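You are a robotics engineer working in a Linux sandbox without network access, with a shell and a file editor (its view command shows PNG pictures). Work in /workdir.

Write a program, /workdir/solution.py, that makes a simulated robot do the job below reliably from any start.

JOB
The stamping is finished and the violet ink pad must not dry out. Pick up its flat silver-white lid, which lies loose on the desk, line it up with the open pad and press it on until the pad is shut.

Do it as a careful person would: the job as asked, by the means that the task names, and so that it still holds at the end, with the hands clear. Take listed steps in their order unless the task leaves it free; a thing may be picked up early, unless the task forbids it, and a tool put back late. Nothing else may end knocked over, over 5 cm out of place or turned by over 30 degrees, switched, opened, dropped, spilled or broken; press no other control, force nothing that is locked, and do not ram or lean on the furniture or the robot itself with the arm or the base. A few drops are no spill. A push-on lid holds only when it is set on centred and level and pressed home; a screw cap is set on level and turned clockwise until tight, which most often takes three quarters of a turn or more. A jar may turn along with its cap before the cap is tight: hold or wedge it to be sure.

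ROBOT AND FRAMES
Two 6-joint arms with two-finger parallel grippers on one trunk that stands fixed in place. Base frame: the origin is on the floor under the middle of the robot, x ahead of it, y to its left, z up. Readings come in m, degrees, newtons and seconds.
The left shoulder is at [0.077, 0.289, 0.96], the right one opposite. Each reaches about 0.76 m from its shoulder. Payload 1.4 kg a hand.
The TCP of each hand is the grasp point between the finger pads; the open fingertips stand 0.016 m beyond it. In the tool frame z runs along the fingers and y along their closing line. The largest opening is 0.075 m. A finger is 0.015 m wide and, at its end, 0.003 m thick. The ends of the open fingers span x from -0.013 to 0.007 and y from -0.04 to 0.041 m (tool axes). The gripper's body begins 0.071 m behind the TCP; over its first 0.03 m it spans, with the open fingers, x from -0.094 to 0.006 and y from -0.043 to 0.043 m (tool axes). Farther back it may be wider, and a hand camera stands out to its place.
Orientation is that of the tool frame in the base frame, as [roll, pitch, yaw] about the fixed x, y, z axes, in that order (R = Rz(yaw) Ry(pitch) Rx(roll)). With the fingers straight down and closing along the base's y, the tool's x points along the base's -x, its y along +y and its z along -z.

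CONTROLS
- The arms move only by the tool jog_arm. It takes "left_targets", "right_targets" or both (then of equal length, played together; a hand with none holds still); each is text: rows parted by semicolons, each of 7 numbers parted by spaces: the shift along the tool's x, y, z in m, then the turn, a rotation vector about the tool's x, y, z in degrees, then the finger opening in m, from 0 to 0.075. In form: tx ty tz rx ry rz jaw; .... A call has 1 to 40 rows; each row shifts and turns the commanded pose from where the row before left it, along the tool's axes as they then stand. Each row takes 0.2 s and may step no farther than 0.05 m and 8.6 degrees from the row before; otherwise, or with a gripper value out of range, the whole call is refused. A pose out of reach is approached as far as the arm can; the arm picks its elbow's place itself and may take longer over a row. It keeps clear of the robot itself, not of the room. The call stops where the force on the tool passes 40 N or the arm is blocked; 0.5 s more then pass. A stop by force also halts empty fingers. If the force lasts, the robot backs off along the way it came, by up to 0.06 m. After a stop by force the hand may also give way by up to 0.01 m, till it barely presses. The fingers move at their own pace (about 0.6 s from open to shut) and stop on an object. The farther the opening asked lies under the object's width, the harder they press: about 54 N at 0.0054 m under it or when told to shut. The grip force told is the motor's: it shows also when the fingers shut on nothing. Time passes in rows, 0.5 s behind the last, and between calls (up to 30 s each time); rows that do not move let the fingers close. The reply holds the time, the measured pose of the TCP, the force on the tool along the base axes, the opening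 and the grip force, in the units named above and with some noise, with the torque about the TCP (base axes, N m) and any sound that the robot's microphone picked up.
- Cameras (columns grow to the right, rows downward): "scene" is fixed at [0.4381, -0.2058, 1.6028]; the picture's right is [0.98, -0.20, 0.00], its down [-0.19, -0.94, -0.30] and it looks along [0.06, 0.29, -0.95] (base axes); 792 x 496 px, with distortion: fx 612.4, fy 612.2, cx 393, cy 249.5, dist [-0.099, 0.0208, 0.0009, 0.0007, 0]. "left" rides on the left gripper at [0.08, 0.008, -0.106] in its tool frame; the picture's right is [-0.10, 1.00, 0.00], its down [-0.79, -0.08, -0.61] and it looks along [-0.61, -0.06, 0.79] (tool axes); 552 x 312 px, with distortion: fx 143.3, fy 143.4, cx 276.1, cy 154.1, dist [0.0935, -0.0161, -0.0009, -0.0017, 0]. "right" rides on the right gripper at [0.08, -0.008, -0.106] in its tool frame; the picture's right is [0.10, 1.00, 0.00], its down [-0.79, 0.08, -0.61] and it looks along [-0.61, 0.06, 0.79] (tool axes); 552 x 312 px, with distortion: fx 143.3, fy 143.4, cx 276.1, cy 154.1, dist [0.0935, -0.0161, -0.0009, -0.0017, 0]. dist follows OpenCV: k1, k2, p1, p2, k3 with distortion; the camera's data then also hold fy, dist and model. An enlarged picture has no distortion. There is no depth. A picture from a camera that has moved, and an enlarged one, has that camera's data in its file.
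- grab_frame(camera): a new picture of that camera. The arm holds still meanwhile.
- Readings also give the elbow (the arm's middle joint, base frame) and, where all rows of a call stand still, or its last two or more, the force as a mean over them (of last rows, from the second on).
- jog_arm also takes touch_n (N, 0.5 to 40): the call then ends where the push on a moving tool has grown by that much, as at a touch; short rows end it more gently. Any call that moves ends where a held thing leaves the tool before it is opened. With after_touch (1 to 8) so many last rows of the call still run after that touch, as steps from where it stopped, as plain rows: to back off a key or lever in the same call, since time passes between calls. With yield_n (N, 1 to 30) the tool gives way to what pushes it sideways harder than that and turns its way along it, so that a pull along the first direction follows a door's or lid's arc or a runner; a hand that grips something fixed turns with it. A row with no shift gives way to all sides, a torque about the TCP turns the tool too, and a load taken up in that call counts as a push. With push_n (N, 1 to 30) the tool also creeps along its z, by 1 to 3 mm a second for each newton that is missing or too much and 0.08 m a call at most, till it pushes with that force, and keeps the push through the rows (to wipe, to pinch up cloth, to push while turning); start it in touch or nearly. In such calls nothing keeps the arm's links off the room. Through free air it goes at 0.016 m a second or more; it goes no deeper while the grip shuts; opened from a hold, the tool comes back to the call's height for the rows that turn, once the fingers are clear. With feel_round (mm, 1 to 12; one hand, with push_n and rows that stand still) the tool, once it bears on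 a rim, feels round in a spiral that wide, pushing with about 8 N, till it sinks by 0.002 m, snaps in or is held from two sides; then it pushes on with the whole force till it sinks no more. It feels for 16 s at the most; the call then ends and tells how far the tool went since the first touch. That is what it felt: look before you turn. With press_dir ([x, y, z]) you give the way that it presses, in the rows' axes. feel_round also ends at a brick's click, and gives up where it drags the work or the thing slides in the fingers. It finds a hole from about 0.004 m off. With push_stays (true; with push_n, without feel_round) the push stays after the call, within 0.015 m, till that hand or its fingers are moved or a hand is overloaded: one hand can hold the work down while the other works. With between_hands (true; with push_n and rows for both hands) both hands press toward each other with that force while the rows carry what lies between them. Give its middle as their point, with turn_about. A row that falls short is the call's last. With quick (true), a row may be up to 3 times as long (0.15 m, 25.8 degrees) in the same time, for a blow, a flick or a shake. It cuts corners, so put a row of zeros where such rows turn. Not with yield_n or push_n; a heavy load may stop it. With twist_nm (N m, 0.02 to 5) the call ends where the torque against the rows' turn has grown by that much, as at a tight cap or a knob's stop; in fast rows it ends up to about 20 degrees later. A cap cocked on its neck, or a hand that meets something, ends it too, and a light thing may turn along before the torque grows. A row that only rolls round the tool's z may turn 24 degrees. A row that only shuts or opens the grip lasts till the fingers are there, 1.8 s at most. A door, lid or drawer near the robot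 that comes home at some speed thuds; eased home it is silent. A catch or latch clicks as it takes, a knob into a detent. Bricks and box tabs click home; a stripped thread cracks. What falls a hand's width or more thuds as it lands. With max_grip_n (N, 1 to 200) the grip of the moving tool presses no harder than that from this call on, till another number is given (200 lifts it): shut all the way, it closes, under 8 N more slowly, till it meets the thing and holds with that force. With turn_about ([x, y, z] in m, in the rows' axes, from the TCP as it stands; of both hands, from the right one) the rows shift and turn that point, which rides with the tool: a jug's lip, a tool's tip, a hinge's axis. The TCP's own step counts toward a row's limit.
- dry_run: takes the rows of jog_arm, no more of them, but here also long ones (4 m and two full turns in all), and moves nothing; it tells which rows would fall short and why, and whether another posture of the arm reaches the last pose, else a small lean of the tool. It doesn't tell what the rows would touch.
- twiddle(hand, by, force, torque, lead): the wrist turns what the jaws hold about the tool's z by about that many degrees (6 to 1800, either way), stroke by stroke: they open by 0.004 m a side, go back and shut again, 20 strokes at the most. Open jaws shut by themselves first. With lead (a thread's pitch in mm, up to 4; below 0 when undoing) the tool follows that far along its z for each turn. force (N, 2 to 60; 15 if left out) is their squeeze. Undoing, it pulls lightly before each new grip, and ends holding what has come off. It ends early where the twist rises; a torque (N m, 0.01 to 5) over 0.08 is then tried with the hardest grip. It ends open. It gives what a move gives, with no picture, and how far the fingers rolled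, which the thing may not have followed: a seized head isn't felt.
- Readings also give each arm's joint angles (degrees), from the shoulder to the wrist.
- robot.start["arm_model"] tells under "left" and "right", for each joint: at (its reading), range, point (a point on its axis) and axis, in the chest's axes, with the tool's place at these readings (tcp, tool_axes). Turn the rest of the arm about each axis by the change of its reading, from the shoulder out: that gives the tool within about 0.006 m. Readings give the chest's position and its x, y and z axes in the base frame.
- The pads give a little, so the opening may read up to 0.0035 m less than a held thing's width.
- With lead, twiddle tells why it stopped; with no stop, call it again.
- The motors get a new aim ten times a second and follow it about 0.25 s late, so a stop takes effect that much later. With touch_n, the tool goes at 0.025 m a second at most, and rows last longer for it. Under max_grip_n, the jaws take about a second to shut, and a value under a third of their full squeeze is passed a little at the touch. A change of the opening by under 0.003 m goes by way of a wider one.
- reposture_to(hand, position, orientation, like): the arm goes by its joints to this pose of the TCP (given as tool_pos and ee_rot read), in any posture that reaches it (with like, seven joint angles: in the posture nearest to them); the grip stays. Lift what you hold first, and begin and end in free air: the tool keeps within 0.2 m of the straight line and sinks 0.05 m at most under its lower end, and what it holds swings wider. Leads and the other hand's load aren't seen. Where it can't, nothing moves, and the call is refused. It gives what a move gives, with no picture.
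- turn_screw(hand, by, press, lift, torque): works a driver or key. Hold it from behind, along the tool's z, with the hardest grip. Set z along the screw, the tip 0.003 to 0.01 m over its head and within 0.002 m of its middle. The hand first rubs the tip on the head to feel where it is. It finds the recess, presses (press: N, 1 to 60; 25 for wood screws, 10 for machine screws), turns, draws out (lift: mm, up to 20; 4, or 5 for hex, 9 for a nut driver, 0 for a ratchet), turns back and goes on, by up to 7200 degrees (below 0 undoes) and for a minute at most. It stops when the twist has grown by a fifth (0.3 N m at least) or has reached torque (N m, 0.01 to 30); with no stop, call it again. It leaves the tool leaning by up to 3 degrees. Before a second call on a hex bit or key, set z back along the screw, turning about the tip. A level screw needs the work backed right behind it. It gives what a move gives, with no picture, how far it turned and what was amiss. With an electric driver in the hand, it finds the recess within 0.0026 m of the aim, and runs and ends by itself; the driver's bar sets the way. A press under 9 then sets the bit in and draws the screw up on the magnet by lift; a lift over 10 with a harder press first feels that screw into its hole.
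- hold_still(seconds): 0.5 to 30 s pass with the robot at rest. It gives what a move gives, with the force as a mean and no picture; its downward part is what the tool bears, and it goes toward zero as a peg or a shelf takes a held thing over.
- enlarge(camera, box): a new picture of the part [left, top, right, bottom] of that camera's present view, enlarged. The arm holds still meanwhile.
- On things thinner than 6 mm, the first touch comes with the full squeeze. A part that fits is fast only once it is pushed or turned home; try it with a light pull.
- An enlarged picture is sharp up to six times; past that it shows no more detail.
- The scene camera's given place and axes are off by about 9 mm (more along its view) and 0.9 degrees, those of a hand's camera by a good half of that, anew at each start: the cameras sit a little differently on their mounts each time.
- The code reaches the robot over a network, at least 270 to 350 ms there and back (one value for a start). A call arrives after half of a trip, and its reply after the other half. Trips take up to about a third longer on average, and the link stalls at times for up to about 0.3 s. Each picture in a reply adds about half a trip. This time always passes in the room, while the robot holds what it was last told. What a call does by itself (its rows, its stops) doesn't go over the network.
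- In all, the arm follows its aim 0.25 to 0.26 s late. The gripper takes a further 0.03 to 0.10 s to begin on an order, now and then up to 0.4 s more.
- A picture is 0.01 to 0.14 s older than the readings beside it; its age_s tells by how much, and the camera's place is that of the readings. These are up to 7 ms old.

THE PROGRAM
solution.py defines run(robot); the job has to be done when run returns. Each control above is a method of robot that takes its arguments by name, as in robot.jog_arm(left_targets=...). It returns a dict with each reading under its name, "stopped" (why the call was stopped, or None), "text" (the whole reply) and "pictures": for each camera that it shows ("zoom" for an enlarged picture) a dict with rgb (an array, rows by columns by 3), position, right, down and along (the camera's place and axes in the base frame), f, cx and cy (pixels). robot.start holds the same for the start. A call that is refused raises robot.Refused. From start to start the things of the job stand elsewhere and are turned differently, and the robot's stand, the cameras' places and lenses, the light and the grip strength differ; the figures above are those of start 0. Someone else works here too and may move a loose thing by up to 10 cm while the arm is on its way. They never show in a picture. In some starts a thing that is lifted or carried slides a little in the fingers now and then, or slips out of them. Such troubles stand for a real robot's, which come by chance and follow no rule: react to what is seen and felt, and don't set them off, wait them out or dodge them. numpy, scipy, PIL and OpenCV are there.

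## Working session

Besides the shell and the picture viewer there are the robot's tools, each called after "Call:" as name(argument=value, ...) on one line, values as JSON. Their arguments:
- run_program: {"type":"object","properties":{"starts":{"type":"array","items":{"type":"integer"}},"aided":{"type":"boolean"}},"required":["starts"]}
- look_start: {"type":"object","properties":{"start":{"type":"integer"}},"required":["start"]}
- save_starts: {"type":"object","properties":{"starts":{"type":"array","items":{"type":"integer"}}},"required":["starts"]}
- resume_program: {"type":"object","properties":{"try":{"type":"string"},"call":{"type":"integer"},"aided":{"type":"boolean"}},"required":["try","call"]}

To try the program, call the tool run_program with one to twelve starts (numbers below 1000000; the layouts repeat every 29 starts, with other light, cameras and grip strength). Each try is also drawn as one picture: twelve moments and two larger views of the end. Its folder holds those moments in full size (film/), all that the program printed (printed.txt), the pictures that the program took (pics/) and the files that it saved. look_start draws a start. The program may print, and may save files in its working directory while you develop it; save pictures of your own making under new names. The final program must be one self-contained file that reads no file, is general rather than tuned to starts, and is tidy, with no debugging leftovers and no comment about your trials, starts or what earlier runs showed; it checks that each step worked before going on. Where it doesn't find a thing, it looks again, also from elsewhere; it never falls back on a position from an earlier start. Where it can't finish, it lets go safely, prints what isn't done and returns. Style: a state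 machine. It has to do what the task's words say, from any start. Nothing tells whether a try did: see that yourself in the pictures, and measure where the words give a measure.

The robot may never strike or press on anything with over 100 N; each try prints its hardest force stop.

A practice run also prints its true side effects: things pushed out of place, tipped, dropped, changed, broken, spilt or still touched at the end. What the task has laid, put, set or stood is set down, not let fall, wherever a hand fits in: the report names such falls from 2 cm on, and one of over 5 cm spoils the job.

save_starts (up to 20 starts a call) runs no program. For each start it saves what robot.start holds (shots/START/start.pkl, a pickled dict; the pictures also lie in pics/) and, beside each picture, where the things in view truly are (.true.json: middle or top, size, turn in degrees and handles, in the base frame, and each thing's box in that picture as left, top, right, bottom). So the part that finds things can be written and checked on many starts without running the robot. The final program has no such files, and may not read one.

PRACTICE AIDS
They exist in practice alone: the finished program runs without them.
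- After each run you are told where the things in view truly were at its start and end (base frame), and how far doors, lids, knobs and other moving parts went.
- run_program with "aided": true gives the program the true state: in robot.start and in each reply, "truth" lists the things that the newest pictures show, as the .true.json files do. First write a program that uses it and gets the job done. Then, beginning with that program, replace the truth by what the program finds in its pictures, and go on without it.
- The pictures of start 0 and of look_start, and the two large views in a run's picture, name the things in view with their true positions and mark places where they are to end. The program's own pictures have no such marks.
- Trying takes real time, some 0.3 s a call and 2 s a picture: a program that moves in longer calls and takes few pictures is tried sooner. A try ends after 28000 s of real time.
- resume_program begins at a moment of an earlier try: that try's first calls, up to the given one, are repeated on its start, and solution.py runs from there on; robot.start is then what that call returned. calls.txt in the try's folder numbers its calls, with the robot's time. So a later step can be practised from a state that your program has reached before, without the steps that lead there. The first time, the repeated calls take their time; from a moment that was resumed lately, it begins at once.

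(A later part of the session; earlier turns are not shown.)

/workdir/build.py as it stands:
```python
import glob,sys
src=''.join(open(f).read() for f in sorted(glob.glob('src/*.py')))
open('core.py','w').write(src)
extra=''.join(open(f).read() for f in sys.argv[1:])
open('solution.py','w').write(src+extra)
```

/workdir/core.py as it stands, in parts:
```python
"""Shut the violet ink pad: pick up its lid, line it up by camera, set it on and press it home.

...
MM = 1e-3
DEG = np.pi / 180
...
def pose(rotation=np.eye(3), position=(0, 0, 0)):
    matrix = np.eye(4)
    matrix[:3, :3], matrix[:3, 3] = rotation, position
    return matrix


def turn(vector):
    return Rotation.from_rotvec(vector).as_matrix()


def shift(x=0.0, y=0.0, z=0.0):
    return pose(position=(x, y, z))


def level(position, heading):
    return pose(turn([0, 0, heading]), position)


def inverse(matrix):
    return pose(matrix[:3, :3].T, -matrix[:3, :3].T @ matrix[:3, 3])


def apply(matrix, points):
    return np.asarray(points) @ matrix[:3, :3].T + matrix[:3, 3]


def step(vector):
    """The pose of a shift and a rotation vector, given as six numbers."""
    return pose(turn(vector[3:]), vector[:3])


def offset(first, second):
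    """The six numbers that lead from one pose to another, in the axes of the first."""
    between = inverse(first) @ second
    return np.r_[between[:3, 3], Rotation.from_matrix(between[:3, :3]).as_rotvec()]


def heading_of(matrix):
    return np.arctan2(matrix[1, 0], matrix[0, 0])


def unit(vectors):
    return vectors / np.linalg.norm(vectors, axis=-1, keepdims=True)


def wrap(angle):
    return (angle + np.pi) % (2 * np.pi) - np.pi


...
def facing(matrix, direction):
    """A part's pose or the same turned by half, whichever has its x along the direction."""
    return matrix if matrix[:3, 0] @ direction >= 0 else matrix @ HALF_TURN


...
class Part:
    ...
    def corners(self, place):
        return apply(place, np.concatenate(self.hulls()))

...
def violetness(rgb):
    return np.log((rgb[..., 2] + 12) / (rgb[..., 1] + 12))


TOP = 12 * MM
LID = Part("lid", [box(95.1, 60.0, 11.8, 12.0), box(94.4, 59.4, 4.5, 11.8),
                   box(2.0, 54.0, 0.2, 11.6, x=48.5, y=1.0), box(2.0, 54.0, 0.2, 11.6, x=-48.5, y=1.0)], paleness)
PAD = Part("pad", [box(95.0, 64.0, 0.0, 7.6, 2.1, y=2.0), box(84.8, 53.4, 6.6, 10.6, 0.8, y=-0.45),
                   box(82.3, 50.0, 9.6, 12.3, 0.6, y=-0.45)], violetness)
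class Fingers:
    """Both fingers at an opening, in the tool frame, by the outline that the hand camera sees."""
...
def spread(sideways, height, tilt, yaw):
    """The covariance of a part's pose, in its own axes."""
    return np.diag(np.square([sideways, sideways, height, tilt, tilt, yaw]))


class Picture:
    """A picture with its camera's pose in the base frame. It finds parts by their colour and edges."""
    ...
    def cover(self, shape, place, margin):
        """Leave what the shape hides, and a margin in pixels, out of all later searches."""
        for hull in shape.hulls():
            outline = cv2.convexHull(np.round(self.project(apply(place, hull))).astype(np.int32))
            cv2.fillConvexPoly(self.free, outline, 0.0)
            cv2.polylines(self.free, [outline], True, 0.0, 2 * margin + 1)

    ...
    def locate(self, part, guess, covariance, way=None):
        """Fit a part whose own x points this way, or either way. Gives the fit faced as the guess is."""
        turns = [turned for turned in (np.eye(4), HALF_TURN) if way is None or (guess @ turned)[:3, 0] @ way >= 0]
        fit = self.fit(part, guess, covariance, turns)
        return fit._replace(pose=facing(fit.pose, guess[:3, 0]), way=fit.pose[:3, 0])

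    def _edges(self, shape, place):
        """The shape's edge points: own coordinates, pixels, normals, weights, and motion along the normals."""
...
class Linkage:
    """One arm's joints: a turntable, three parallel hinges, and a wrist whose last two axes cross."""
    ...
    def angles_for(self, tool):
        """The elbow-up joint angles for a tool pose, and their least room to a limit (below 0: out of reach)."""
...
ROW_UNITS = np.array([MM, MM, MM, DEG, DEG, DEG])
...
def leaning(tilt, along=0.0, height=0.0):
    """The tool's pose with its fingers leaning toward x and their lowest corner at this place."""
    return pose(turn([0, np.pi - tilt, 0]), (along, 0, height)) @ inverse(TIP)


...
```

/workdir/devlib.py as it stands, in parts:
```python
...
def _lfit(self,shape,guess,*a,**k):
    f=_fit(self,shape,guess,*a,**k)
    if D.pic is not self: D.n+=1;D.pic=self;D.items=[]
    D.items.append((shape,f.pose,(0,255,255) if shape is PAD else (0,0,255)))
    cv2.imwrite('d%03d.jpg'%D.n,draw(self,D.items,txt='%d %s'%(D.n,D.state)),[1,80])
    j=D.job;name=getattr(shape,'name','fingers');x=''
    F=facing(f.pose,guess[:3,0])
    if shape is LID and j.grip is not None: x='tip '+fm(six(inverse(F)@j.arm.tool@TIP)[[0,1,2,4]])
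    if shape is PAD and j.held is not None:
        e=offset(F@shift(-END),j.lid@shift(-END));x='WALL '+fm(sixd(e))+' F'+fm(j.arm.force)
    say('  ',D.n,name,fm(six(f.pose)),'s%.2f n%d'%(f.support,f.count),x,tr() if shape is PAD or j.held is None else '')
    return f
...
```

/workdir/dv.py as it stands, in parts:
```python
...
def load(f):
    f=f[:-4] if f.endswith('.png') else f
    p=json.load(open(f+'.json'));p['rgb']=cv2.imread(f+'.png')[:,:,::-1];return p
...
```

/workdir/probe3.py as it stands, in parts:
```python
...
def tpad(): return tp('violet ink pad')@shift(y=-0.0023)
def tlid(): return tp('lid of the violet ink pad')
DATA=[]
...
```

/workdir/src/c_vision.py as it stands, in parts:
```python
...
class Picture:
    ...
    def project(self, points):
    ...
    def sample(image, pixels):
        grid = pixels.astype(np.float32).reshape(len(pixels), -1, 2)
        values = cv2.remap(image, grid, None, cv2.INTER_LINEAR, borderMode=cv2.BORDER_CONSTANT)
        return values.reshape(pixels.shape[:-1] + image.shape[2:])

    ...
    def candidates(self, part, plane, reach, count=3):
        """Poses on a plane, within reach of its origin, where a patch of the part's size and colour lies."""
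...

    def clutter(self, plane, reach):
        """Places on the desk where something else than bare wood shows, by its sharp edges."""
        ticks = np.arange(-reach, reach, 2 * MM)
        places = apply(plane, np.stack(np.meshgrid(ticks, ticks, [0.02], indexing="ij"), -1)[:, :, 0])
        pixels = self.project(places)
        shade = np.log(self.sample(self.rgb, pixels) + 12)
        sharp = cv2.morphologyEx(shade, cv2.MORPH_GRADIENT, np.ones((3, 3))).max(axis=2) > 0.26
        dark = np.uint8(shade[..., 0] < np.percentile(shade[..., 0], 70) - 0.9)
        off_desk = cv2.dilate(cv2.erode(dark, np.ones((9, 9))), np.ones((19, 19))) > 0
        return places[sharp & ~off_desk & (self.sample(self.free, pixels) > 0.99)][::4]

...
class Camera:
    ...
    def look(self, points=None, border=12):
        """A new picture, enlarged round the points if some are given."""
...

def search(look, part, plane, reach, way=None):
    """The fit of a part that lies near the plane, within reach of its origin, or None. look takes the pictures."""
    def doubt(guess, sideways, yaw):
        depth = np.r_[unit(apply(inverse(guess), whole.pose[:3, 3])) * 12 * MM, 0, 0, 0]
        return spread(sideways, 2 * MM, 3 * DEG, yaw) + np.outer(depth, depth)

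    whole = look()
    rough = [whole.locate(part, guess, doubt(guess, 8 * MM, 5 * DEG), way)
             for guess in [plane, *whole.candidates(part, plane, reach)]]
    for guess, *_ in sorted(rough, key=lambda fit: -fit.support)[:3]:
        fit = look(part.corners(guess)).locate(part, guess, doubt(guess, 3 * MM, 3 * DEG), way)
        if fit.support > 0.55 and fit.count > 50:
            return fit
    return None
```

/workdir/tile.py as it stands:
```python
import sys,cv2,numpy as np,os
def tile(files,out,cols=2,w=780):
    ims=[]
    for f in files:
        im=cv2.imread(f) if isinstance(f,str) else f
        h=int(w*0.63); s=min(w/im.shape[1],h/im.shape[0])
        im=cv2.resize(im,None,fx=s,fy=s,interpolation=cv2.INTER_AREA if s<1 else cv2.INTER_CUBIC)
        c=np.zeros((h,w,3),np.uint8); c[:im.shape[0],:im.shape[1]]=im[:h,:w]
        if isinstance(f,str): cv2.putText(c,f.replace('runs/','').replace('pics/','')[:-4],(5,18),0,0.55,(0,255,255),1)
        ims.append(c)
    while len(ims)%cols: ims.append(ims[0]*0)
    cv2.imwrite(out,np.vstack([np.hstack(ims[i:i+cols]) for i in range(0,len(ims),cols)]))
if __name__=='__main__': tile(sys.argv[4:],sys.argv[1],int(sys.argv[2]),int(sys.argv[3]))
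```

```bash
cd /workdir && for s in 8 39 13 15 21 4 27 22; do echo "== $s"; grep -A9 "^GRASP" runs/016_start$s/log.txt | grep -o "tip \[[^]]*\]" | tr '\n' ' '; echo; grep -B1 "^TRIAL" runs/016_start$s/log.txt | grep -o "tip \[[^]]*\]" | tr '\n' ' ' ; echo; done | cut -c1-330; cut -c1-170 runs/016_start22/log.txt | sed -n '14,64p'
```

```text
== 8
tip [-5.0 -3.4 64.2 31.1] tip [-4.4 -1.1 33.8 30.2] tip [-4.6 -0.8 9.7 29.9] tip [-5.4 -0.3 7.0 30.3] tip [-5.7 -0.0 6.4 30.0] tip [-5.8 0.0 6.5 30.0] tip [-5.8 0.1 6.4 30.0] tip [-5.9 0.1 6.5 29.9] tip [-5.7 -0.1 6.3 30.0] 
tip [-5.6 -0.0 6.2 29.9] tip [-5.7 -0.0 6.3 30.3] tip [-5.7 -0.0 6.2 31.5] 
== 39
tip [-6.3 2.4 62.7 31.0] tip [-5.0 0.5 33.8 30.2] tip [-3.9 -0.4 11.0 30.2] tip [-4.5 1.4 8.0 29.9] tip [-5.3 -0.1 5.5 29.7] tip [-5.3 -0.0 5.5 29.8] tip [-5.3 -0.1 5.4 29.7] tip [-5.2 -0.1 5.4 29.7] tip [-5.3 -0.1 5.4 29.7] 
tip [-5.2 0.1 5.4 29.7] tip [-5.2 0.1 5.4 30.1] tip [-5.3 -0.0 5.3 32.9] tip [-5.2 -0.0 5.2 33.7] 
== 13
tip [-4.3 -3.6 64.8 31.0] tip [-3.6 -1.7 34.2 30.2] tip [-4.1 -2.3 7.2 30.2] tip [-4.3 -0.2 5.9 30.1] tip [-4.4 -0.1 6.0 30.1] tip [-4.6 -0.1 5.9 29.7] tip [-4.6 -0.0 5.9 29.6] tip [-4.6 -0.1 5.9 29.7] tip [-4.5 -0.2 5.9 29.7] 
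tip [-4.5 -0.2 5.9 29.7] 
== 15
tip [-4.5 -3.8 63.9 30.9] tip [-2.3 -0.8 36.1 30.2] tip [-3.7 0.0 7.9 29.9] tip [-3.6 -0.2 6.8 29.9] tip [-3.7 -0.1 6.9 29.9] tip [-3.7 0.0 6.8 29.7] tip [-3.7 -0.0 6.8 29.7] tip [-3.6 0.0 6.7 29.7] tip [-3.6 0.0 6.7 29.6] 
tip [-3.7 -0.0 6.7 29.5] 
== 21
tip [-31.0 4.4 64.3 36.8] tip [-29.2 2.1 36.9 36.2] tip [-30.4 -0.3 6.0 35.8] tip [-31.5 -0.1 4.9 35.5] tip [-31.2 -0.1 4.8 35.5] tip [-31.1 -0.1 4.7 35.6] tip [-31.2 -0.1 4.8 35.5] tip [-31.7 -0.3 5.0 35.4] tip [-31.2 -0.1 4.7 35.5] tip [-28.9 -2.5 63.1 36.5] tip [-30.7 -0.0 35.7 36.1] tip [-28.6 -1.1 7.4 35.9] tip [-27.7 -0.1 
tip [-31.0 -0.1 4.7 35.5] tip [-31.3 -0.0 4.7 36.4] 
== 4
tip [-8.2 1.8 54.8 17.9] tip [-4.3 0.3 36.1 18.1] tip [-2.7 0.5 14.2 18.7] tip [-5.4 0.1 9.2 18.3] tip [-4.5 1.1 9.0 18.4] tip [-6.2 -0.9 5.2 17.9] tip [-6.8 0.0 2.3 17.6] tip [-6.8 0.2 1.9 17.3] tip [-6.8 -0.1 2.3 17.6] 
tip [-6.7 -0.0 1.9 17.2] tip [-6.8 -0.1 2.0 17.2] tip [-6.7 -0.1 1.8 17.9] tip [-6.5 -0.1 1.6 18.7] tip [-6.3 -0.0 1.4 19.6] tip [-6.4 -0.1 1.5 19.5] tip [-6.3 -0.1 1.4 19.6] tip [-6.3 -0.2 1.7 20.5] 
== 27
tip [-5.3 -2.7 57.3 20.6] tip [-2.3 -1.6 39.3 21.9] tip [-2.7 -0.7 10.3 21.4] tip [-4.4 -0.1 8.5 21.1] tip [-5.0 -0.6 6.8 20.9] tip [-5.8 -0.1 4.6 20.6] tip [-5.9 0.0 4.6 20.6] tip [-6.0 0.1 4.7 20.6] tip [-6.0 0.1 4.7 20.6] 
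tip [-5.9 0.1 4.7 20.6] tip [-5.7 0.0 4.3 22.6] tip [-5.3 0.0 3.6 25.2] tip [-5.1 0.0 3.2 27.6] tip [-4.6 -0.1 2.7 30.2] tip [-4.5 -0.1 2.5 31.8] tip [-4.1 -0.3 2.3 32.7] tip [-3.9 -0.3 2.2 33.2] 
== 22
tip [-30.1 -3.0 65.4 42.8] tip [-29.6 1.9 34.5 41.9] tip [-29.8 -0.5 8.6 42.3] tip [-31.7 1.3 4.6 41.5] tip [-29.9 -0.9 7.3 42.1] tip [-30.5 -0.1 6.4 42.1] tip [-30.5 -0.1 6.4 42.1] tip [-31.0 0.3 6.5 42.1] tip [-31.0 0.2 6.5 42.1] tip [-2.8 1.2 65.5 34.9] tip [-3.8 -1.1 33.9 33.3] tip [-2.7 0.5 14.7 33.6] tip [-0.6 1.0 14.5 34.
tip [-2.4 0.0 10.4 21.3] tip [-2.6 -0.9 8.3 -7.1] tip [-2.9 -0.0 10.6 -7.8] tip [-2.9 -0.0 11.4 -12.2] tip [-2.8 -0.0 11.9 -15.5] tip [-3.7 -0.7 12.0 -17.2] tip [-4.1 -0.8 12.4 -18.7] tip [-4.5 -0.8 13.0 -20.2] 
APPROACH t=21
   5 fingers [559.8 66.0 863.5 -179.7 42.3 179.9] s0.85 n128  vio(572 -29 766 y190 t0) lid(580 80 766 y0 t0)
   6 lid [582.1 84.2 754.2 2.3 1.8 0.2] s0.85 n242 tip [-18.7 -15.7 86.3 44.1] vio(572 -29 766 y190 t0) lid(580 80 766 y0 t0)
   6 lid [564.0 63.9 755.5 0.6 -2.3 90.0] s0.45 n218 tip [-4.4 1.2 84.8 42.9] vio(572 -29 766 y190 t0) lid(580 80 766 y0 t0)
   6 lid [685.5 116.9 760.3 0.3 -0.5 -69.1] s0.20 n220 tip [6.6 -129.7 80.6 41.8] vio(572 -29 766 y190 t0) lid(580 80 766 y0 t0)
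   6 lid [617.1 153.1 767.4 0.1 -3.0 176.1] s0.28 n292 tip [-48.6 -91.5 70.4 45.2] vio(572 -29 766 y190 t0) lid(580 80 766 y0 t0)
   7 lid [582.3 85.0 755.1 3.2 0.8 0.8] s0.75 n242 tip [-17.7 -14.9 85.6 43.0] vio(572 -29 766 y190 t0) lid(580 80 766 y0 t0)
GRASP t=22
   8 lid [583.1 85.9 755.0 2.8 1.1 0.3] s0.71 n242 tip [-30.1 -3.0 65.4 42.8] vio(572 -29 766 y190 t0) lid(580 80 766 y0 t0)
   9 lid [583.4 83.5 754.8 2.8 0.8 0.1] s0.72 n242 tip [-29.6 1.9 34.5 41.9] vio(572 -29 766 y190 t0) lid(580 80 766 y0 t0)
   10 lid [583.9 82.2 754.7 2.9 0.6 0.2] s0.64 n218 tip [-29.8 -0.5 8.6 42.3] vio(572 -29 766 y190 t0) lid(580 80 766 y0 t0)
   11 lid [583.9 81.8 754.9 2.9 0.5 0.1] s0.62 n212 tip [-31.7 1.3 4.6 41.5] vio(572 -29 766 y190 t0) lid(580 80 766 y0 t0)
   12 lid [583.8 82.2 755.0 2.9 0.5 0.1] s0.64 n218 tip [-29.9 -0.9 7.3 42.1] vio(572 -29 766 y190 t0) lid(580 80 766 y0 t0)
   13 lid [585.3 81.1 755.2 2.9 0.5 0.5] s0.64 n175 tip [-30.5 -0.1 6.4 42.1] 
   14 lid [577.9 85.3 770.1 3.9 2.3 0.5] s0.68 n175 tip [-30.5 -0.1 6.4 42.1] 
   15 lid [548.4 53.5 788.4 3.4 1.3 8.6] s0.71 n176 tip [-31.0 0.3 6.5 42.1] 
   16 lid [548.5 53.4 788.6 3.4 1.3 8.6] s0.71 n176 tip [-31.0 0.2 6.5 42.1] 
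   STOPPED stopped in row 6 (left hand): the held thing left the tool; the commanded pose is now the measured one
RECOVER t=62
SURVEY t=64
   17 lid [542.4 15.6 751.2 0.6 -1.2 -163.9] s0.83 n265 tip [-271.7 328.8 227.3 1.9] vio(572 -29 766 y190 t0)
   17 lid [542.6 15.7 751.9 -0.7 0.3 16.6] s0.83 n264 tip [-265.0 330.7 231.7 0.9] vio(572 -29 766 y190 t0)
   17 lid [393.3 264.1 761.3 0.1 0.3 -146.6] s0.26 n268 tip [-167.5 105.3 220.7 0.7] vio(572 -29 766 y190 t0)
   17 lid [522.4 -188.3 763.6 -0.1 -0.7 7.2] s0.53 n270 tip [-267.0 485.0 221.5 0.3] vio(572 -29 766 y190 t0)
   18 lid [544.4 15.3 746.7 -0.8 -0.9 16.8] s0.86 n266 tip [-261.0 332.0 242.6 -0.1] vio(572 -29 766 y190 t0)
   19 pad [540.4 14.8 774.3 1.1 0.7 -164.8] s0.50 n298  vio(572 -29 766 y190 t0)
   19 pad [583.3 -39.8 758.7 0.2 -0.2 -169.9] s0.60 n298  vio(572 -29 766 y190 t0)
   19 pad [533.1 13.6 781.8 -0.3 3.8 -162.5] s0.49 n298  vio(572 -29 766 y190 t0)
   19 pad [552.3 -41.9 761.3 0.0 0.3 -49.9] s0.20 n298  vio(572 -29 766 y190 t0)
   20 pad [586.1 -41.2 750.7 0.3 2.0 -169.7] s0.74 n298  vio(572 -29 766 y190 t0)
PLAN t=70
   PLAN right tilt 33 along -5 head 10
APPROACH t=87
   21 fingers [531.1 13.8 858.8 179.5 33.7 -163.6] s0.90 n128  vio(572 -29 766 y190 t0) lid(530 30 766 y17 t0)
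   22 lid [571.0 -24.6 749.0 1.6 4.7 16.0] s0.59 n265 tip [-23.2 46.5 87.8 38.4] vio(572 -29 766 y190 t0) lid(530 30 766 y17 t0)
   22 lid [527.2 25.2 752.6 0.6 1.0 -167.0] s0.77 n114 tip [15.0 -16.1 86.6 32.8] vio(572 -29 766 y190 t0) lid(530 30 766 y17 t0)
   22 lid [498.4 -0.8 776.1 0.4 -1.3 50.1] s0.20 n93 tip [41.4 -25.2 62.7 32.9] vio(572 -29 766 y190 t0) lid(530 30 766 y17 t0)
   22 lid [634.2 2.0 759.1 -1.5 -0.4 143.1] s0.21 n255 tip [-79.8 -43.2 81.0 32.8] vio(572 -29 766 y190 t0) lid(530 30 766 y17 t0)
   23 lid [530.5 26.1 753.3 -0.2 1.9 15.3] s0.90 n147 tip [6.4 -16.1 86.1 35.6] vio(572 -29 766 y190 t0) lid(530 30 766 y17 t0)
GRASP t=88
   24 lid [531.6 24.0 753.9 -0.4 2.8 15.1] s0.85 n241 tip [-2.8 1.2 65.5 34.9] vio(572 -29 766 y190 t0) lid(530 30 766 y17 t0)
   25 lid [532.5 24.9 754.4 -0.4 2.6 15.1] s0.83 n241 tip [-3.8 -1.1 33.9 33.3] vio(572 -29 766 y190 t0) lid(530 30 766 y17 t0)
   26 lid [533.2 25.5 754.3 -0.5 2.5 15.1] s0.78 n241 tip [-2.7 0.5 14.7 33.6] vio(575 -28 766 y190 t0) lid(530 30 766 y17 t0)
   27 lid [532.9 25.6 754.1 -0.4 2.5 15.2] s0.78 n241 tip [-0.6 1.0 14.5 34.0] vio(578 -26 766 y190 t0) lid(530 30 766 y17 t0)
   28 lid [532.7 25.6 753.9 -0.5 2.5 15.2] s0.78 n241 tip [-0.9 1.0 14.4 33.9] vio(580 -27 766 y190 t0) lid(530 30 766 y17 t0)
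   29 lid [532.5 25.6 753.9 -0.4 2.5 15.2] s0.77 n241 tip [-0.2 0.4 13.7 34.3] vio(582 -26 766 y191 t0) lid(530 30 766 y17 t0)
   30 lid [535.2 26.8 754.3 -0.6 2.5 14.7] s0.78 n219 tip [-2.0 -0.1 9.6 34.0] 
   31 lid [524.7 19.6 758.8 -1.6 5.0 14.6] s0.78 n220 tip [-2.0 -0.1 9.7 33.6] 
   32 lid [557.5 44.8 782.7 -1.2 4.1 14.1] s0.79 n219 tip [-2.0 -0.0 9.6 33.5] 
   33 lid [559.1 46.5 789.0 -0.8 3.5 14.2] s0.80 n219 tip [-2.1 -0.1 9.7 33.6] 
   34 lid [578.0 -32.7 784.3 0.0 0.8 14.1] s0.37 n220 tip [-10.7 -1.2 8.2 32.7] 
```

```bash
cd /workdir && cat > ev.py <<'E'
import pickle,sys,glob
from core import *
np.set_printoptions(precision=1,suppress=True,linewidth=200)
def sixd(v): return np.r_[v[:3]*1e3,np.degrees(v[3:])].round(1)
def fm(v): return '['+' '.join('%5.1f'%x for x in v)+']'
def tp(truth,name):
    t=[t for t in truth if t['name']==name][0]
    return level(np.array(t['centre'])-[0,0,0.006],np.radians(t['yaw']+90))
def draw(pic,items,s=1.5,txt='',flip=True):
    im=(255*np.clip(pic.rgb[:,:,::-1]/max(150,np.percentile(pic.rgb,99)),0,1)**0.5).astype(np.uint8)
    im[cv2.morphologyEx(pic.free,cv2.MORPH_GRADIENT,np.ones((2,2)))>0]=(0,160,0)
    im=cv2.resize(im,None,fx=s,fy=s,interpolation=cv2.INTER_CUBIC)
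    for sh,T,*col in items:
        for u in pic._edges(sh,T)[1]:
            if abs(u).max()<3000: cv2.circle(im,tuple(np.round((u*s+(s-1)/2)*16).astype(int).tolist()),18,col[0] if col else (0,0,255),-1,cv2.LINE_AA,4)
    if flip: im=im[::-1,::-1].copy()
    cv2.putText(im,txt,(5,50),0,0.8,(0,255,255),2)
    return im
def records(pat='runs/016_start*'):
    for f in sorted(glob.glob(pat+'/data.pkl')):
        s=f.split('start')[1].split('/')[0]
        for r in pickle.load(open(f,'rb')):
            r['s']=s
            if s=='22' and r['tag']!='side': continue
            yield r
def prep(r,key):
    p=Picture(r[key],r['corr']);tool=p.pose@inverse(r['mount']@r['corr'])
    p.cover(Fingers(r['gap']),tool,5);lid=tool@r['held'];p.cover(LID,lid,3)
    L=facing(tp(r['truth'],'lid of the violet ink pad'),lid[:3,0]);P0=tp(r['truth'],'violet ink pad')@shift(y=-0.0023);P=facing(P0,lid[:3,0])
    # true pad in the reading frame, by the lid's place and the tilt that the lid had on the desk
    up=r['lid0'][:3,:3]@turn([0,0,-heading_of(r['lid0'])]);R=turn([0,0,heading_of(r['pad'])-heading_of(P)]) if abs(wrap(heading_of(r['pad'])-heading_of(P)))<0.1 else np.eye(3)
    pad=pose(up@R@P[:3,:3],lid[:3,3]+up@R@(P[:3,3]-L[:3,3]))
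    return p,lid,pad,P0[:3,0]
if __name__=='__main__':
    rng=np.random.default_rng(1);ims=[]
    for r in records():
        if r['tag'] not in ('side',50,28): continue
        p,lid,pad,way=prep(r,'near')
        f=p.locate(PAD,pad,spread(3*MM,3*MM,2*DEG,3*DEG),way)
        print(r['s'],r['tag'],fm(sixd(offset(pad,f.pose))),'s%.2f n%d'%(f.support,f.count))
        own=facing(f.pose,way);cv2.imwrite('mine/e_%s_%s.jpg'%(r['s'],r['tag']),draw(p,[(PAD,own,(0,255,255))],txt='%s %s'%(r['s'],r['tag'])))
E
python3 ev.py; python3 tile.py mine/a2.png 3 640 mine/e_8_side.jpg mine/e_8_50.jpg mine/e_8_28.jpg mine/e_39_side.jpg mine/e_39_50.jpg mine/e_39_28.jpg mine/e_4_side.jpg mine/e_4_50.jpg mine/e_4_28.jpg
```

```text
13 side [ -0.7  -1.9   1.4  -0.6   0.1  -0.4] s0.73 n145
13 50 [ -0.2  -1.1   0.5  -0.9   0.1  -0.1] s0.71 n118
13 28 [  0.3  -0.6  -0.1  -1.2   0.4  -0.2] s0.66 n80
15 side [  3.1   1.2   0.1  -0.8  -2.3  -1.9] s0.72 n161
15 50 [  0.4  -0.3  -0.0  -0.3  -0.6  -1.0] s0.68 n114
15 28 [ -0.6  -0.7  -0.8   0.1  -0.4  -0.9] s0.65 n74
21 side [ -1.4   1.8   1.4  -0.2   0.5  -0.3] s0.80 n149
21 50 [ -0.5   1.4  -0.2  -0.1   0.2  -0.0] s0.84 n149
21 28 [  0.3   0.8   0.7  -0.1   0.3  -0.1] s0.79 n86
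21 side [  0.2  -0.0   0.2   0.2  -0.4   0.3] s0.84 n144
21 50 [ -0.3   0.0   0.1  -0.2  -0.3   0.3] s0.81 n138
21 28 [ -0.8   0.1   0.6  -0.2   0.1   0.4] s0.77 n92
22 side [ -0.4   1.4   0.7   0.3  -0.2   0.2] s0.83 n138
22 side [  0.7  -1.5  -0.2  -0.5  -0.4   0.3] s0.75 n124
27 side [ -1.2  -0.9   1.7  -0.5  -0.2   0.2] s0.73 n198
27 50 [ -0.8  -0.3   1.2  -1.0   0.6   0.2] s0.65 n113
27 28 [  1.0  -0.6  -1.6   0.2  -0.5   0.8] s0.61 n66
39 side [ -0.1   0.8   1.0   0.1  -0.6   0.6] s0.83 n139
39 50 [  0.0   0.2   0.1  -0.3   0.8   0.5] s0.80 n106
39 28 [ -0.7   0.7   0.1  -0.4   0.6   0.5] s0.73 n68
4 side [  0.2   0.3  -0.8   0.8  -0.9  -0.2] s0.75 n237
4 50 [  1.5   0.9  -1.4   0.1  -2.1  -0.5] s0.74 n97
4 28 [  1.6   0.7  -1.2   0.4  -1.1  -0.4] s0.74 n90
8 side [ -0.2  -0.2   1.0  -0.1  -0.5   0.1] s0.78 n160
8 50 [ -0.4  -1.3   0.1  -0.5   0.3   0.3] s0.75 n110
8 28 [  0.0  -0.4  -0.1  -0.2   0.4   0.5] s0.63 n69
```

View /workdir/mine/a2.png

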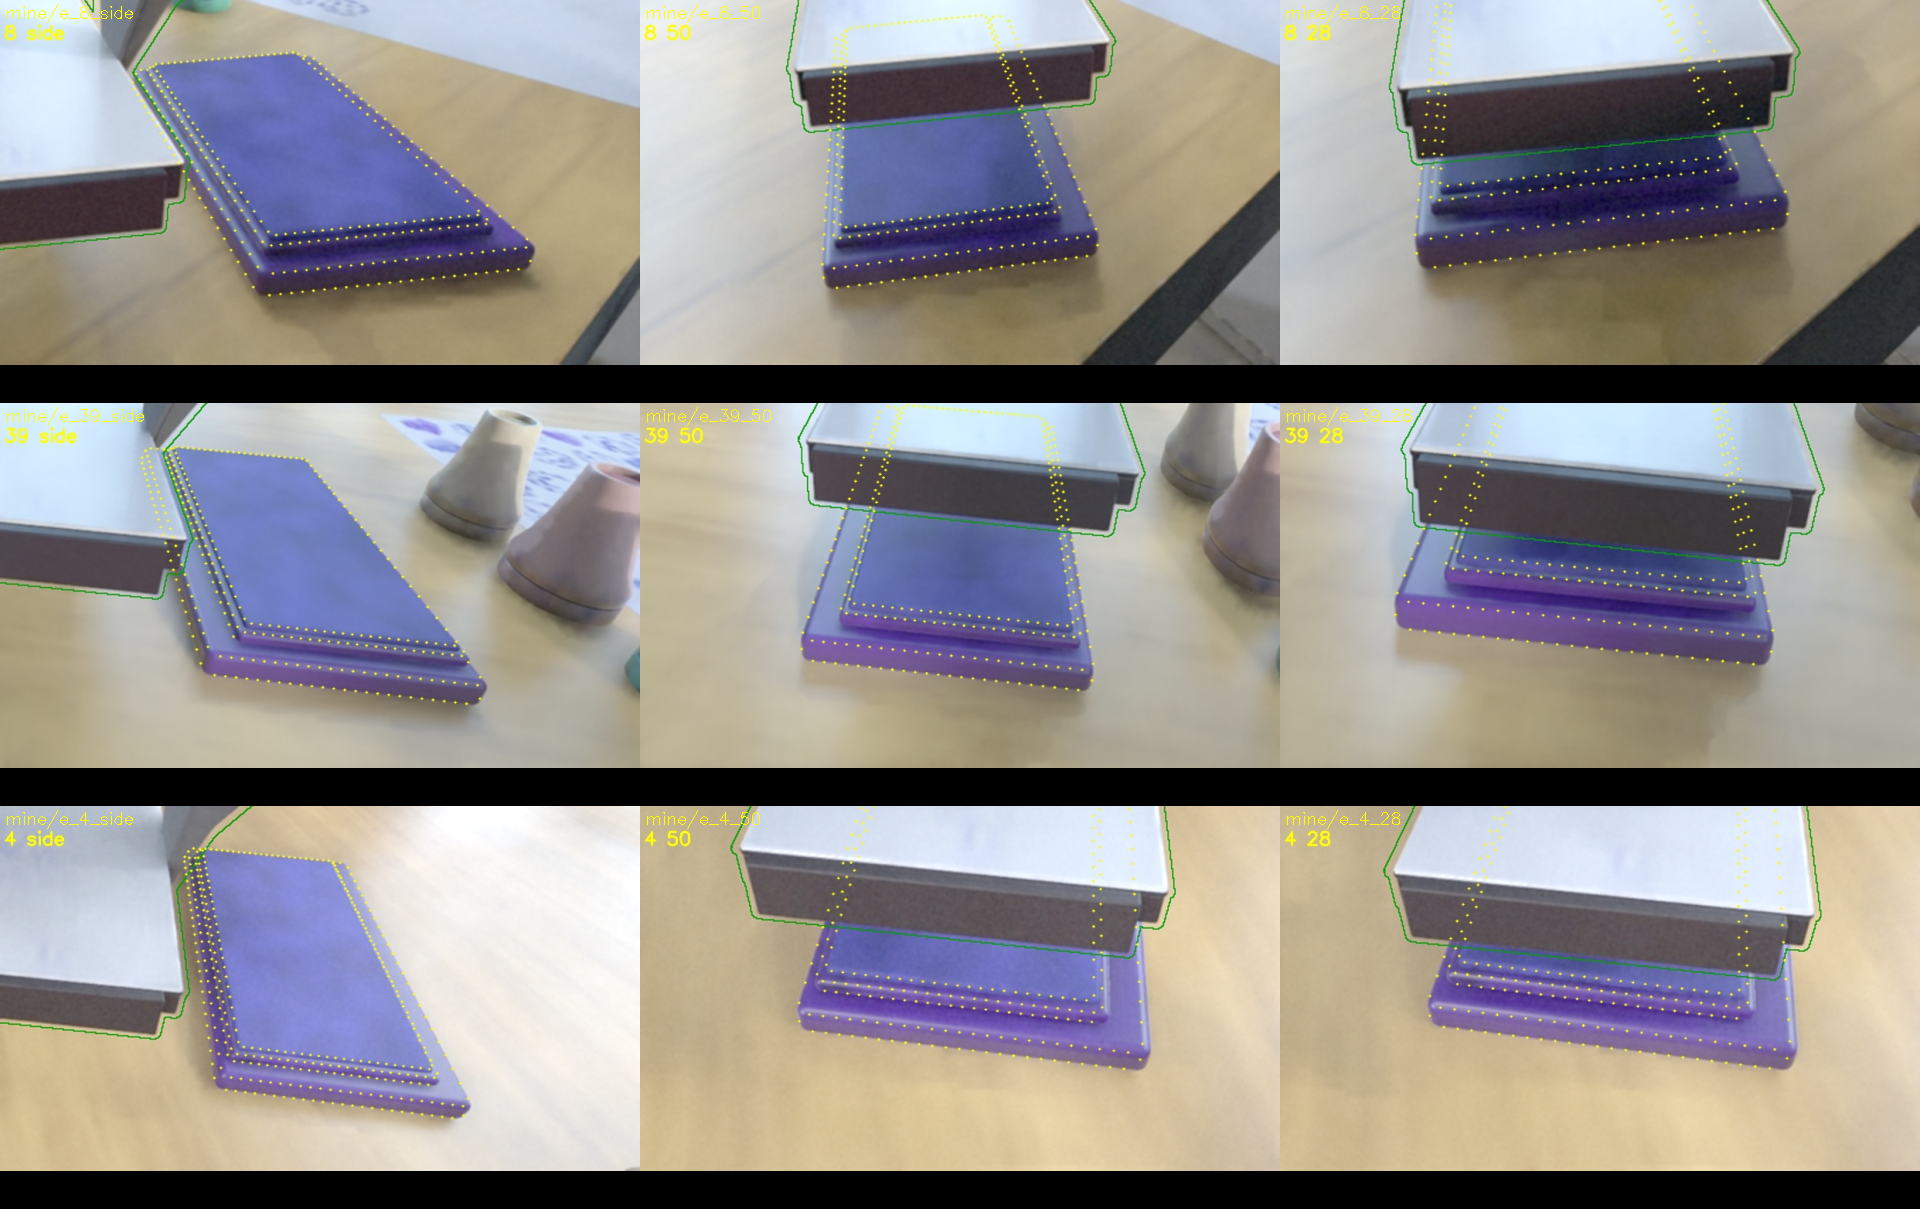

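```bash
cd /workdir && grep -B8 -A3 "STOPPED" runs/016_start21/log.txt | cut -c1-200; grep -n -i "block" runs/016_start21/calls.txt | cut -c1-700; head -3 runs/016_start21/calls.txt | cut -c1-300; sed -n '/^GRASP t=88/,$p' runs/016_start22/log.txt | sed -n '11,30p' | cut -c1-150
```

```text
   27 lid [558.7 -20.3 774.0 0.1 -0.7 12.8] s0.76 n200 tip [-31.4 -0.0 4.7 36.4] 
   28 lid [558.1 -22.2 771.2 0.0 -0.5 12.6] s0.73 n200 tip [-31.3 -0.0 4.7 36.4] 
TRIAL aim -0.0 -3.0 n5 hov[0.2 -3.9 12.7 0.1 0.2 -0.1] | down est[4.3 -2.6 13.7 -0.9] T[8.5 -0.8 14.0 1.0] F4 p5 | 6N est[3.4 -2.6 11.6 -0.7] T[9.5 -1.1 13.0 1.0] F10 p5 | 16N est[0.9 -2.7 4.9 -0.3] T
   29 lid [555.3 -23.9 768.1 -0.8 7.3 13.1] s0.75 n168 tip [-32.2 -0.8 4.2 43.4] 
   30 lid [543.6 -28.6 770.4 -0.3 -0.4 13.3] s0.74 n169 tip [-30.7 -0.2 3.8 43.5] 
   31 lid [548.3 -27.7 770.8 -0.1 -1.1 11.8] s0.71 n174 tip [-33.0 -0.8 4.7 43.0] 
   32 lid [542.5 -29.5 772.7 -0.2 -0.0 12.6] s0.75 n170 tip [-30.2 -0.1 3.7 43.5] 
   33 lid [546.0 -27.9 771.7 -0.1 -0.4 12.8] s0.76 n170 tip [-30.2 -0.1 3.6 43.5] 
   STOPPED stopped in row 6 (right hand): the arm was blocked; the commanded pose is now the measured one
RECOVER t=156
PUT_BACK t=157
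SURVEY t=167
1 2.1 s jog_arm
2 4.6 s jog_arm
3 4.9 s grab_frame
   33 lid [559.1 46.5 789.0 -0.8 3.5 14.2] s0.80 n219 tip [-2.1 -0.1 9.7 33.6] 
   34 lid [578.0 -32.7 784.3 0.0 0.8 14.1] s0.37 n220 tip [-10.7 -1.2 8.2 32.7] 
   34 lid [570.8 -35.8 782.9 -0.2 -4.3 13.9] s0.80 n219 tip [-2.1 0.0 9.9 27.7] 
   35 lid [583.6 -76.5 778.9 -1.1 7.3 10.9] s0.84 n217 tip [-2.2 0.1 10.0 27.6] 
   36 lid [593.4 -72.4 791.3 -0.9 4.5 11.0] s0.83 n217 tip [-2.2 0.1 10.0 27.6] 
   37 lid [597.0 -70.9 794.6 -0.8 3.6 10.8] s0.82 n218 tip [-2.2 0.1 10.0 27.6] 
   38 lid [595.4 -73.9 776.6 -0.9 4.7 11.3] s0.82 n217 tip [-2.3 0.0 10.1 27.6] 
   39 lid [596.2 -72.9 772.9 -1.2 4.7 11.4] s0.84 n217 tip [-2.3 0.0 10.1 27.6] 
   40 lid [598.7 -70.8 760.8 -0.7 1.4 11.2] s0.73 n217 tip [-2.4 0.0 10.3 24.8] 
   41 lid [591.1 -75.1 766.6 -0.7 3.6 11.4] s0.78 n217 tip [-2.4 0.0 10.3 24.8] 
   42 lid [593.8 -73.9 770.2 -0.6 1.5 11.1] s0.82 n217 tip [-2.4 0.0 10.3 23.4] 
   43 lid [585.6 -77.6 768.0 -0.8 3.4 11.3] s0.84 n217 tip [-2.4 0.0 10.3 23.4] 
   44 lid [587.1 -76.7 766.4 -0.4 1.2 11.3] s0.83 n219 tip [-2.4 0.0 10.4 21.3] 
TRIAL aim 4.0 0.0 n5 hov[-13.2 -3.7 10.1 0.1 -1.3 0.0] | down est[-13.6 -3.9 -2.0 -1.0] T[-7.4 3.6 11.0 4.0] F0 p7 | 6N est[0.7 -0.7 13.0 -4.6] T[-7.4
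   45 lid [597.8 -73.2 804.6 -1.0 -2.8 11.7] s0.84 n215 tip [-2.5 0.1 9.7 20.9] 
   46 lid [584.0 -83.1 757.1 0.3 -5.7 -169.3] s0.43 n225 tip [-2.4 0.8 16.8 24.8] 
   46 lid [586.4 -81.5 764.6 0.8 -4.5 11.2] s0.87 n216 tip [-2.6 -0.1 9.6 14.7] 
   47 lid [547.3 -97.2 759.9 -1.2 -1.9 11.2] s0.83 n190 tip [-2.3 -0.2 9.2 8.0] 
   48 lid [534.9 -105.2 763.4 -0.9 -3.6 11.3] s0.80 n190 tip [-2.8 0.0 11.1 2.9] 
   49 lid [507.2 -113.3 764.2 -0.4 -3.2 11.1] s0.77 n187 tip [-2.8 -0.1 11.8 -3.2] 
```

```bash
cd /workdir && cat > t30.py <<'E'
from ev import *
st=pickle.load(open('shots/21/start.pkl','rb'))
L=Linkage(st,'right');print(np.degrees(L.limits).T)
for tilt in (36,40,43.5,47):
    for z in (0.772,0.80):
        T=level((0.546,-0.028,z),12.8*DEG)@leaning(tilt*DEG,-0.030,0.0036)
        a,r=L.angles_for(T);print(tilt,z,np.degrees(a),np.degrees(r).round(1))
E
python3 t30.py; ls runs/016_start21/film; sed -n '85,100p' runs/016_start21/calls.txt | tr '\n' ';'
```

```text
[[-148.  -88.    2.  -88.    2. -118.]
 [ 173.  118.  175.   88.  178.  118.]]
36 0.772 [ 32.6  45.5  89.5  10.6 101.4  16.2] 63.7
36 0.8 [ 32.6  42.5  87.8  15.4 101.4  16.2] 62.0
40 0.772 [ 33.1  43.6  95.2   3.  102.9  15.8] 69.5
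40 0.8 [ 33.1  40.3  93.8   7.7 102.9  15.8] 68.0
43.5 0.772 [ 33.6  42.4  99.9  -3.8 104.1  15.4] 73.9
43.5 0.8 [ 33.6  38.8  98.6   1.1 104.1  15.4] 72.8
47 0.772 [ 34.   41.5 104.1 -10.6 105.3  14.8] 70.9
47 0.8 [ 34.   37.6 103.1  -5.7 105.3  14.8] 71.9
00_0s.png
01_17s.png
02_42s.png
03_59s.png
04_76s.png
05_95s.png
06_124s.png
07_148s.png
08_174s.png
09_199s.png
10_247s.png
11_280s.png
85 140.1 s enlarge;86 143.9 s jog_arm;87 144.3 s enlarge;88 147.9 s jog_arm;89 148.3 s enlarge;90 151.0 s jog_arm;91 153.0 s jog_arm;92 155.5 s jog_arm;93 157.2 s jog_arm;94 159.8 s jog_arm;95 162.7 s jog_arm;96 164.5 s jog_arm;97 166.6 s jog_arm;98 167.6 s jog_arm;99 169.0 s jog_arm;100 173.7 s jog_arm;
```

View /workdir/runs/016_start21/film.png

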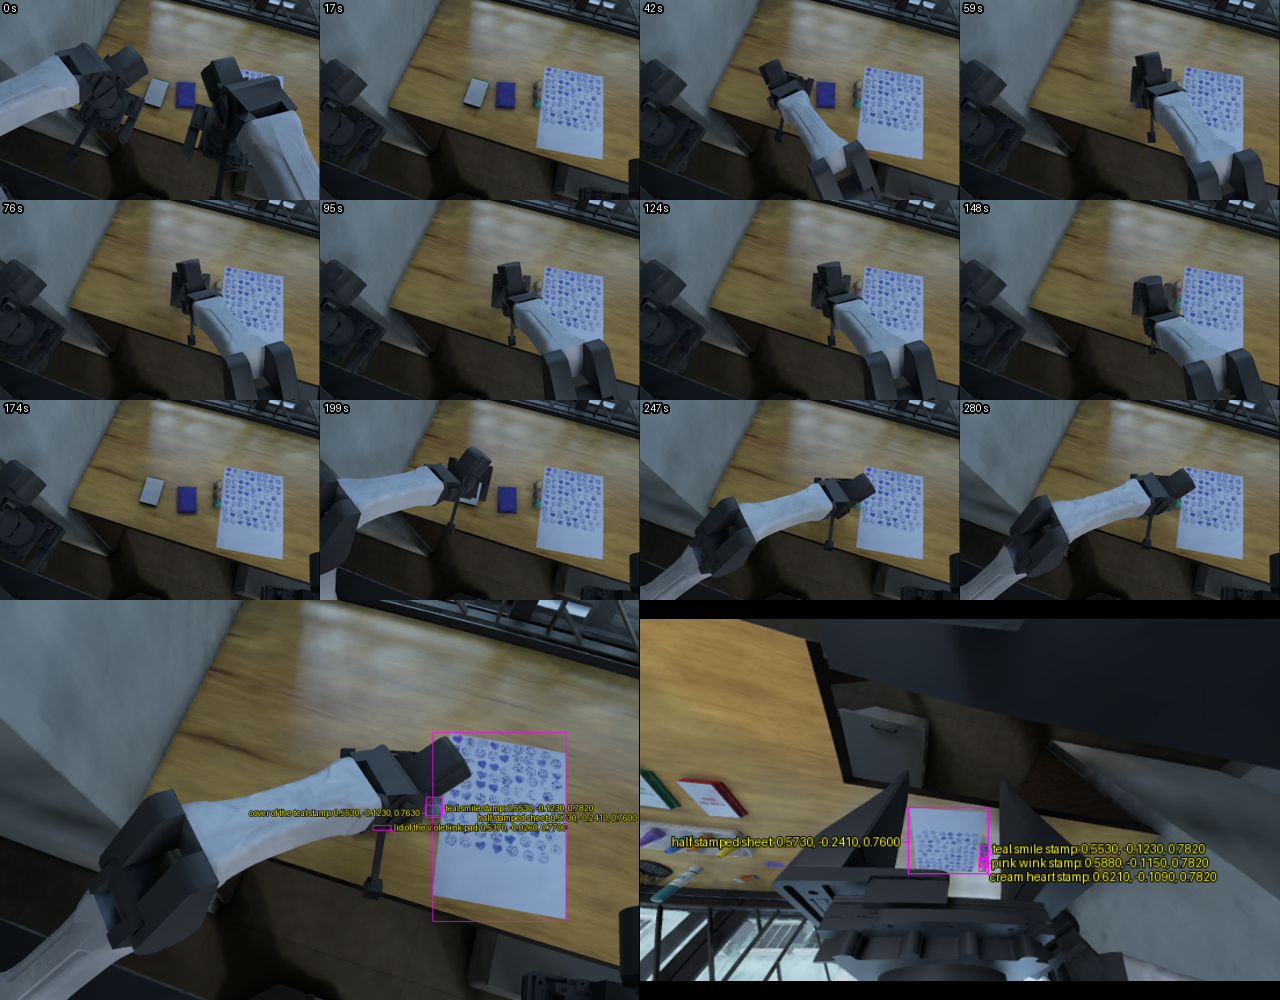

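```bash
cd /workdir && python3 - <<'E'
s=open('src/c_vision.py').read()
old=s[s.index('def search('):]
new='''def search(look, part, plane, reach, way=None, support=0.55):
    """The fit of a part that lies near the plane, within reach of its origin, or None. look takes the pictures."""
    def doubt(guess, sideways, yaw):
        depth = np.r_[unit(apply(inverse(guess), whole.pose[:3, 3])) * 12 * MM, 0, 0, 0]
        return spread(sideways, 2 * MM, 2 * DEG, yaw) + np.outer(depth, depth)

    whole = look()
    rough = [whole.locate(part, guess, doubt(guess, 8 * MM, 4 * DEG), way)
             for guess in [plane, *whole.candidates(part, plane, reach)]]
    rough = [fit for fit in rough if whole.violet(fit.pose) == (part is PAD)]
    for guess, *_ in sorted(rough, key=lambda fit: fit.count * (0.3 - fit.support))[:3]:
        fit = look(part.corners(guess)).locate(part, guess, doubt(guess, 3 * MM, 3 * DEG), way)
        if fit.support > support and fit.count > 50:
            return fit
    return None
'''
s=s.replace(old,new)
s=s.replace('''    def clutter(self, plane, reach):''','''    def violet(self, place):
        """Whether most of what shows of a part's top at this place is violet."""
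        pixels = self.project(apply(place, list(product(np.arange(-40, 41, 4) * MM, np.arange(-24, 25, 4) * MM, [TOP]))))
        seen = self.sample(self.free, pixels)
        return (violetness(self.sample(self.rgb, pixels)) > 0.22) @ seen > 0.6 * seen.sum()

    def clutter(self, plane, reach):''')
open('src/c_vision.py','w').write(s)
E
python3 build.py; cat > t31.py <<'E'
from ev import *
import time
rng=np.random.default_rng(int(sys.argv[1]));bad=0;n=0;t0=time.time()
for r in records():
    if r['tag'] not in (50,38): continue
    full,lid,pad,way=prep(r,'full');zoom=prep(r,'both')[0]
    px=zoom.project(apply(pad,[(-0.035,0,TOP)]));v=violetness(zoom.sample(zoom.rgb,px))[0]
    px=zoom.project(apply(lid,[(-0.035,0,TOP)]));vl=violetness(zoom.sample(zoom.rgb,px))[0]
    out=[]
    for sig in (6,12,20):
        g=pad@step(rng.normal(size=6)*np.array([sig,sig,3,1.5,1.5,2])*ROW_UNITS)
        f=search(lambda p=None: full if p is None else zoom,PAD,g,0.18,way);n+=1
        e=None if f is None else sixd(offset(pad,facing(f.pose,pad[:3,0])))
        ok=e is not None and abs(e[:3]).max()<3;bad+=not ok
        out.append(('ok%.2f'%f.support) if ok else 'None' if e is None else 'BAD'+fm(e)+'%.2f'%f.support)
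    print(r['s'],r['tag'],'v%.2f %.2f'%(v,vl),*out)
print(bad,n,(time.time()-t0)/n)
E
python3 t31.py 0
```

```text
13 50 v0.86 0.15 ok0.75 ok0.76 BAD[ -6.0  -1.3  -0.3  -1.4   2.9  -0.5]0.58
13 38 v0.78 0.14 ok0.67 ok0.73 ok0.66
15 50 v0.82 0.09 ok0.70 ok0.69 ok0.78
15 38 v0.78 0.09 ok0.70 ok0.69 ok0.71
21 50 v0.70 0.11 ok0.82 ok0.82 ok0.83
21 38 v0.86 0.12 ok0.84 ok0.83 ok0.82
21 50 v0.68 0.13 ok0.84 ok0.84 ok0.84
21 38 v0.86 0.12 ok0.81 ok0.76 None
27 50 v0.65 0.11 ok0.69 ok0.73 ok0.71
27 38 v0.72 0.11 BAD[ -6.8  -2.0   1.3  -0.0  -0.3  -2.5]0.59 ok0.66 None
39 50 v0.86 0.18 ok0.75 ok0.79 ok0.77
39 38 v0.88 0.18 ok0.76 ok0.74 ok0.67
4 50 v0.83 0.14 BAD[  1.6   1.9  -3.5   3.7  -0.2   1.1]0.78 BAD[  1.2   1.5  -4.2   2.1   1.5   0.6]0.77 BAD[  2.3  -1.7  -6.8  -1.8   1.8  -1.4]0.74
4 38 v0.08 0.14 ok0.80 None None
8 50 v0.68 0.15 ok0.69 ok0.69 ok0.70
8 38 v0.62 0.14 ok0.72 ok0.69 ok0.71
9 48 2.249807854493459
```

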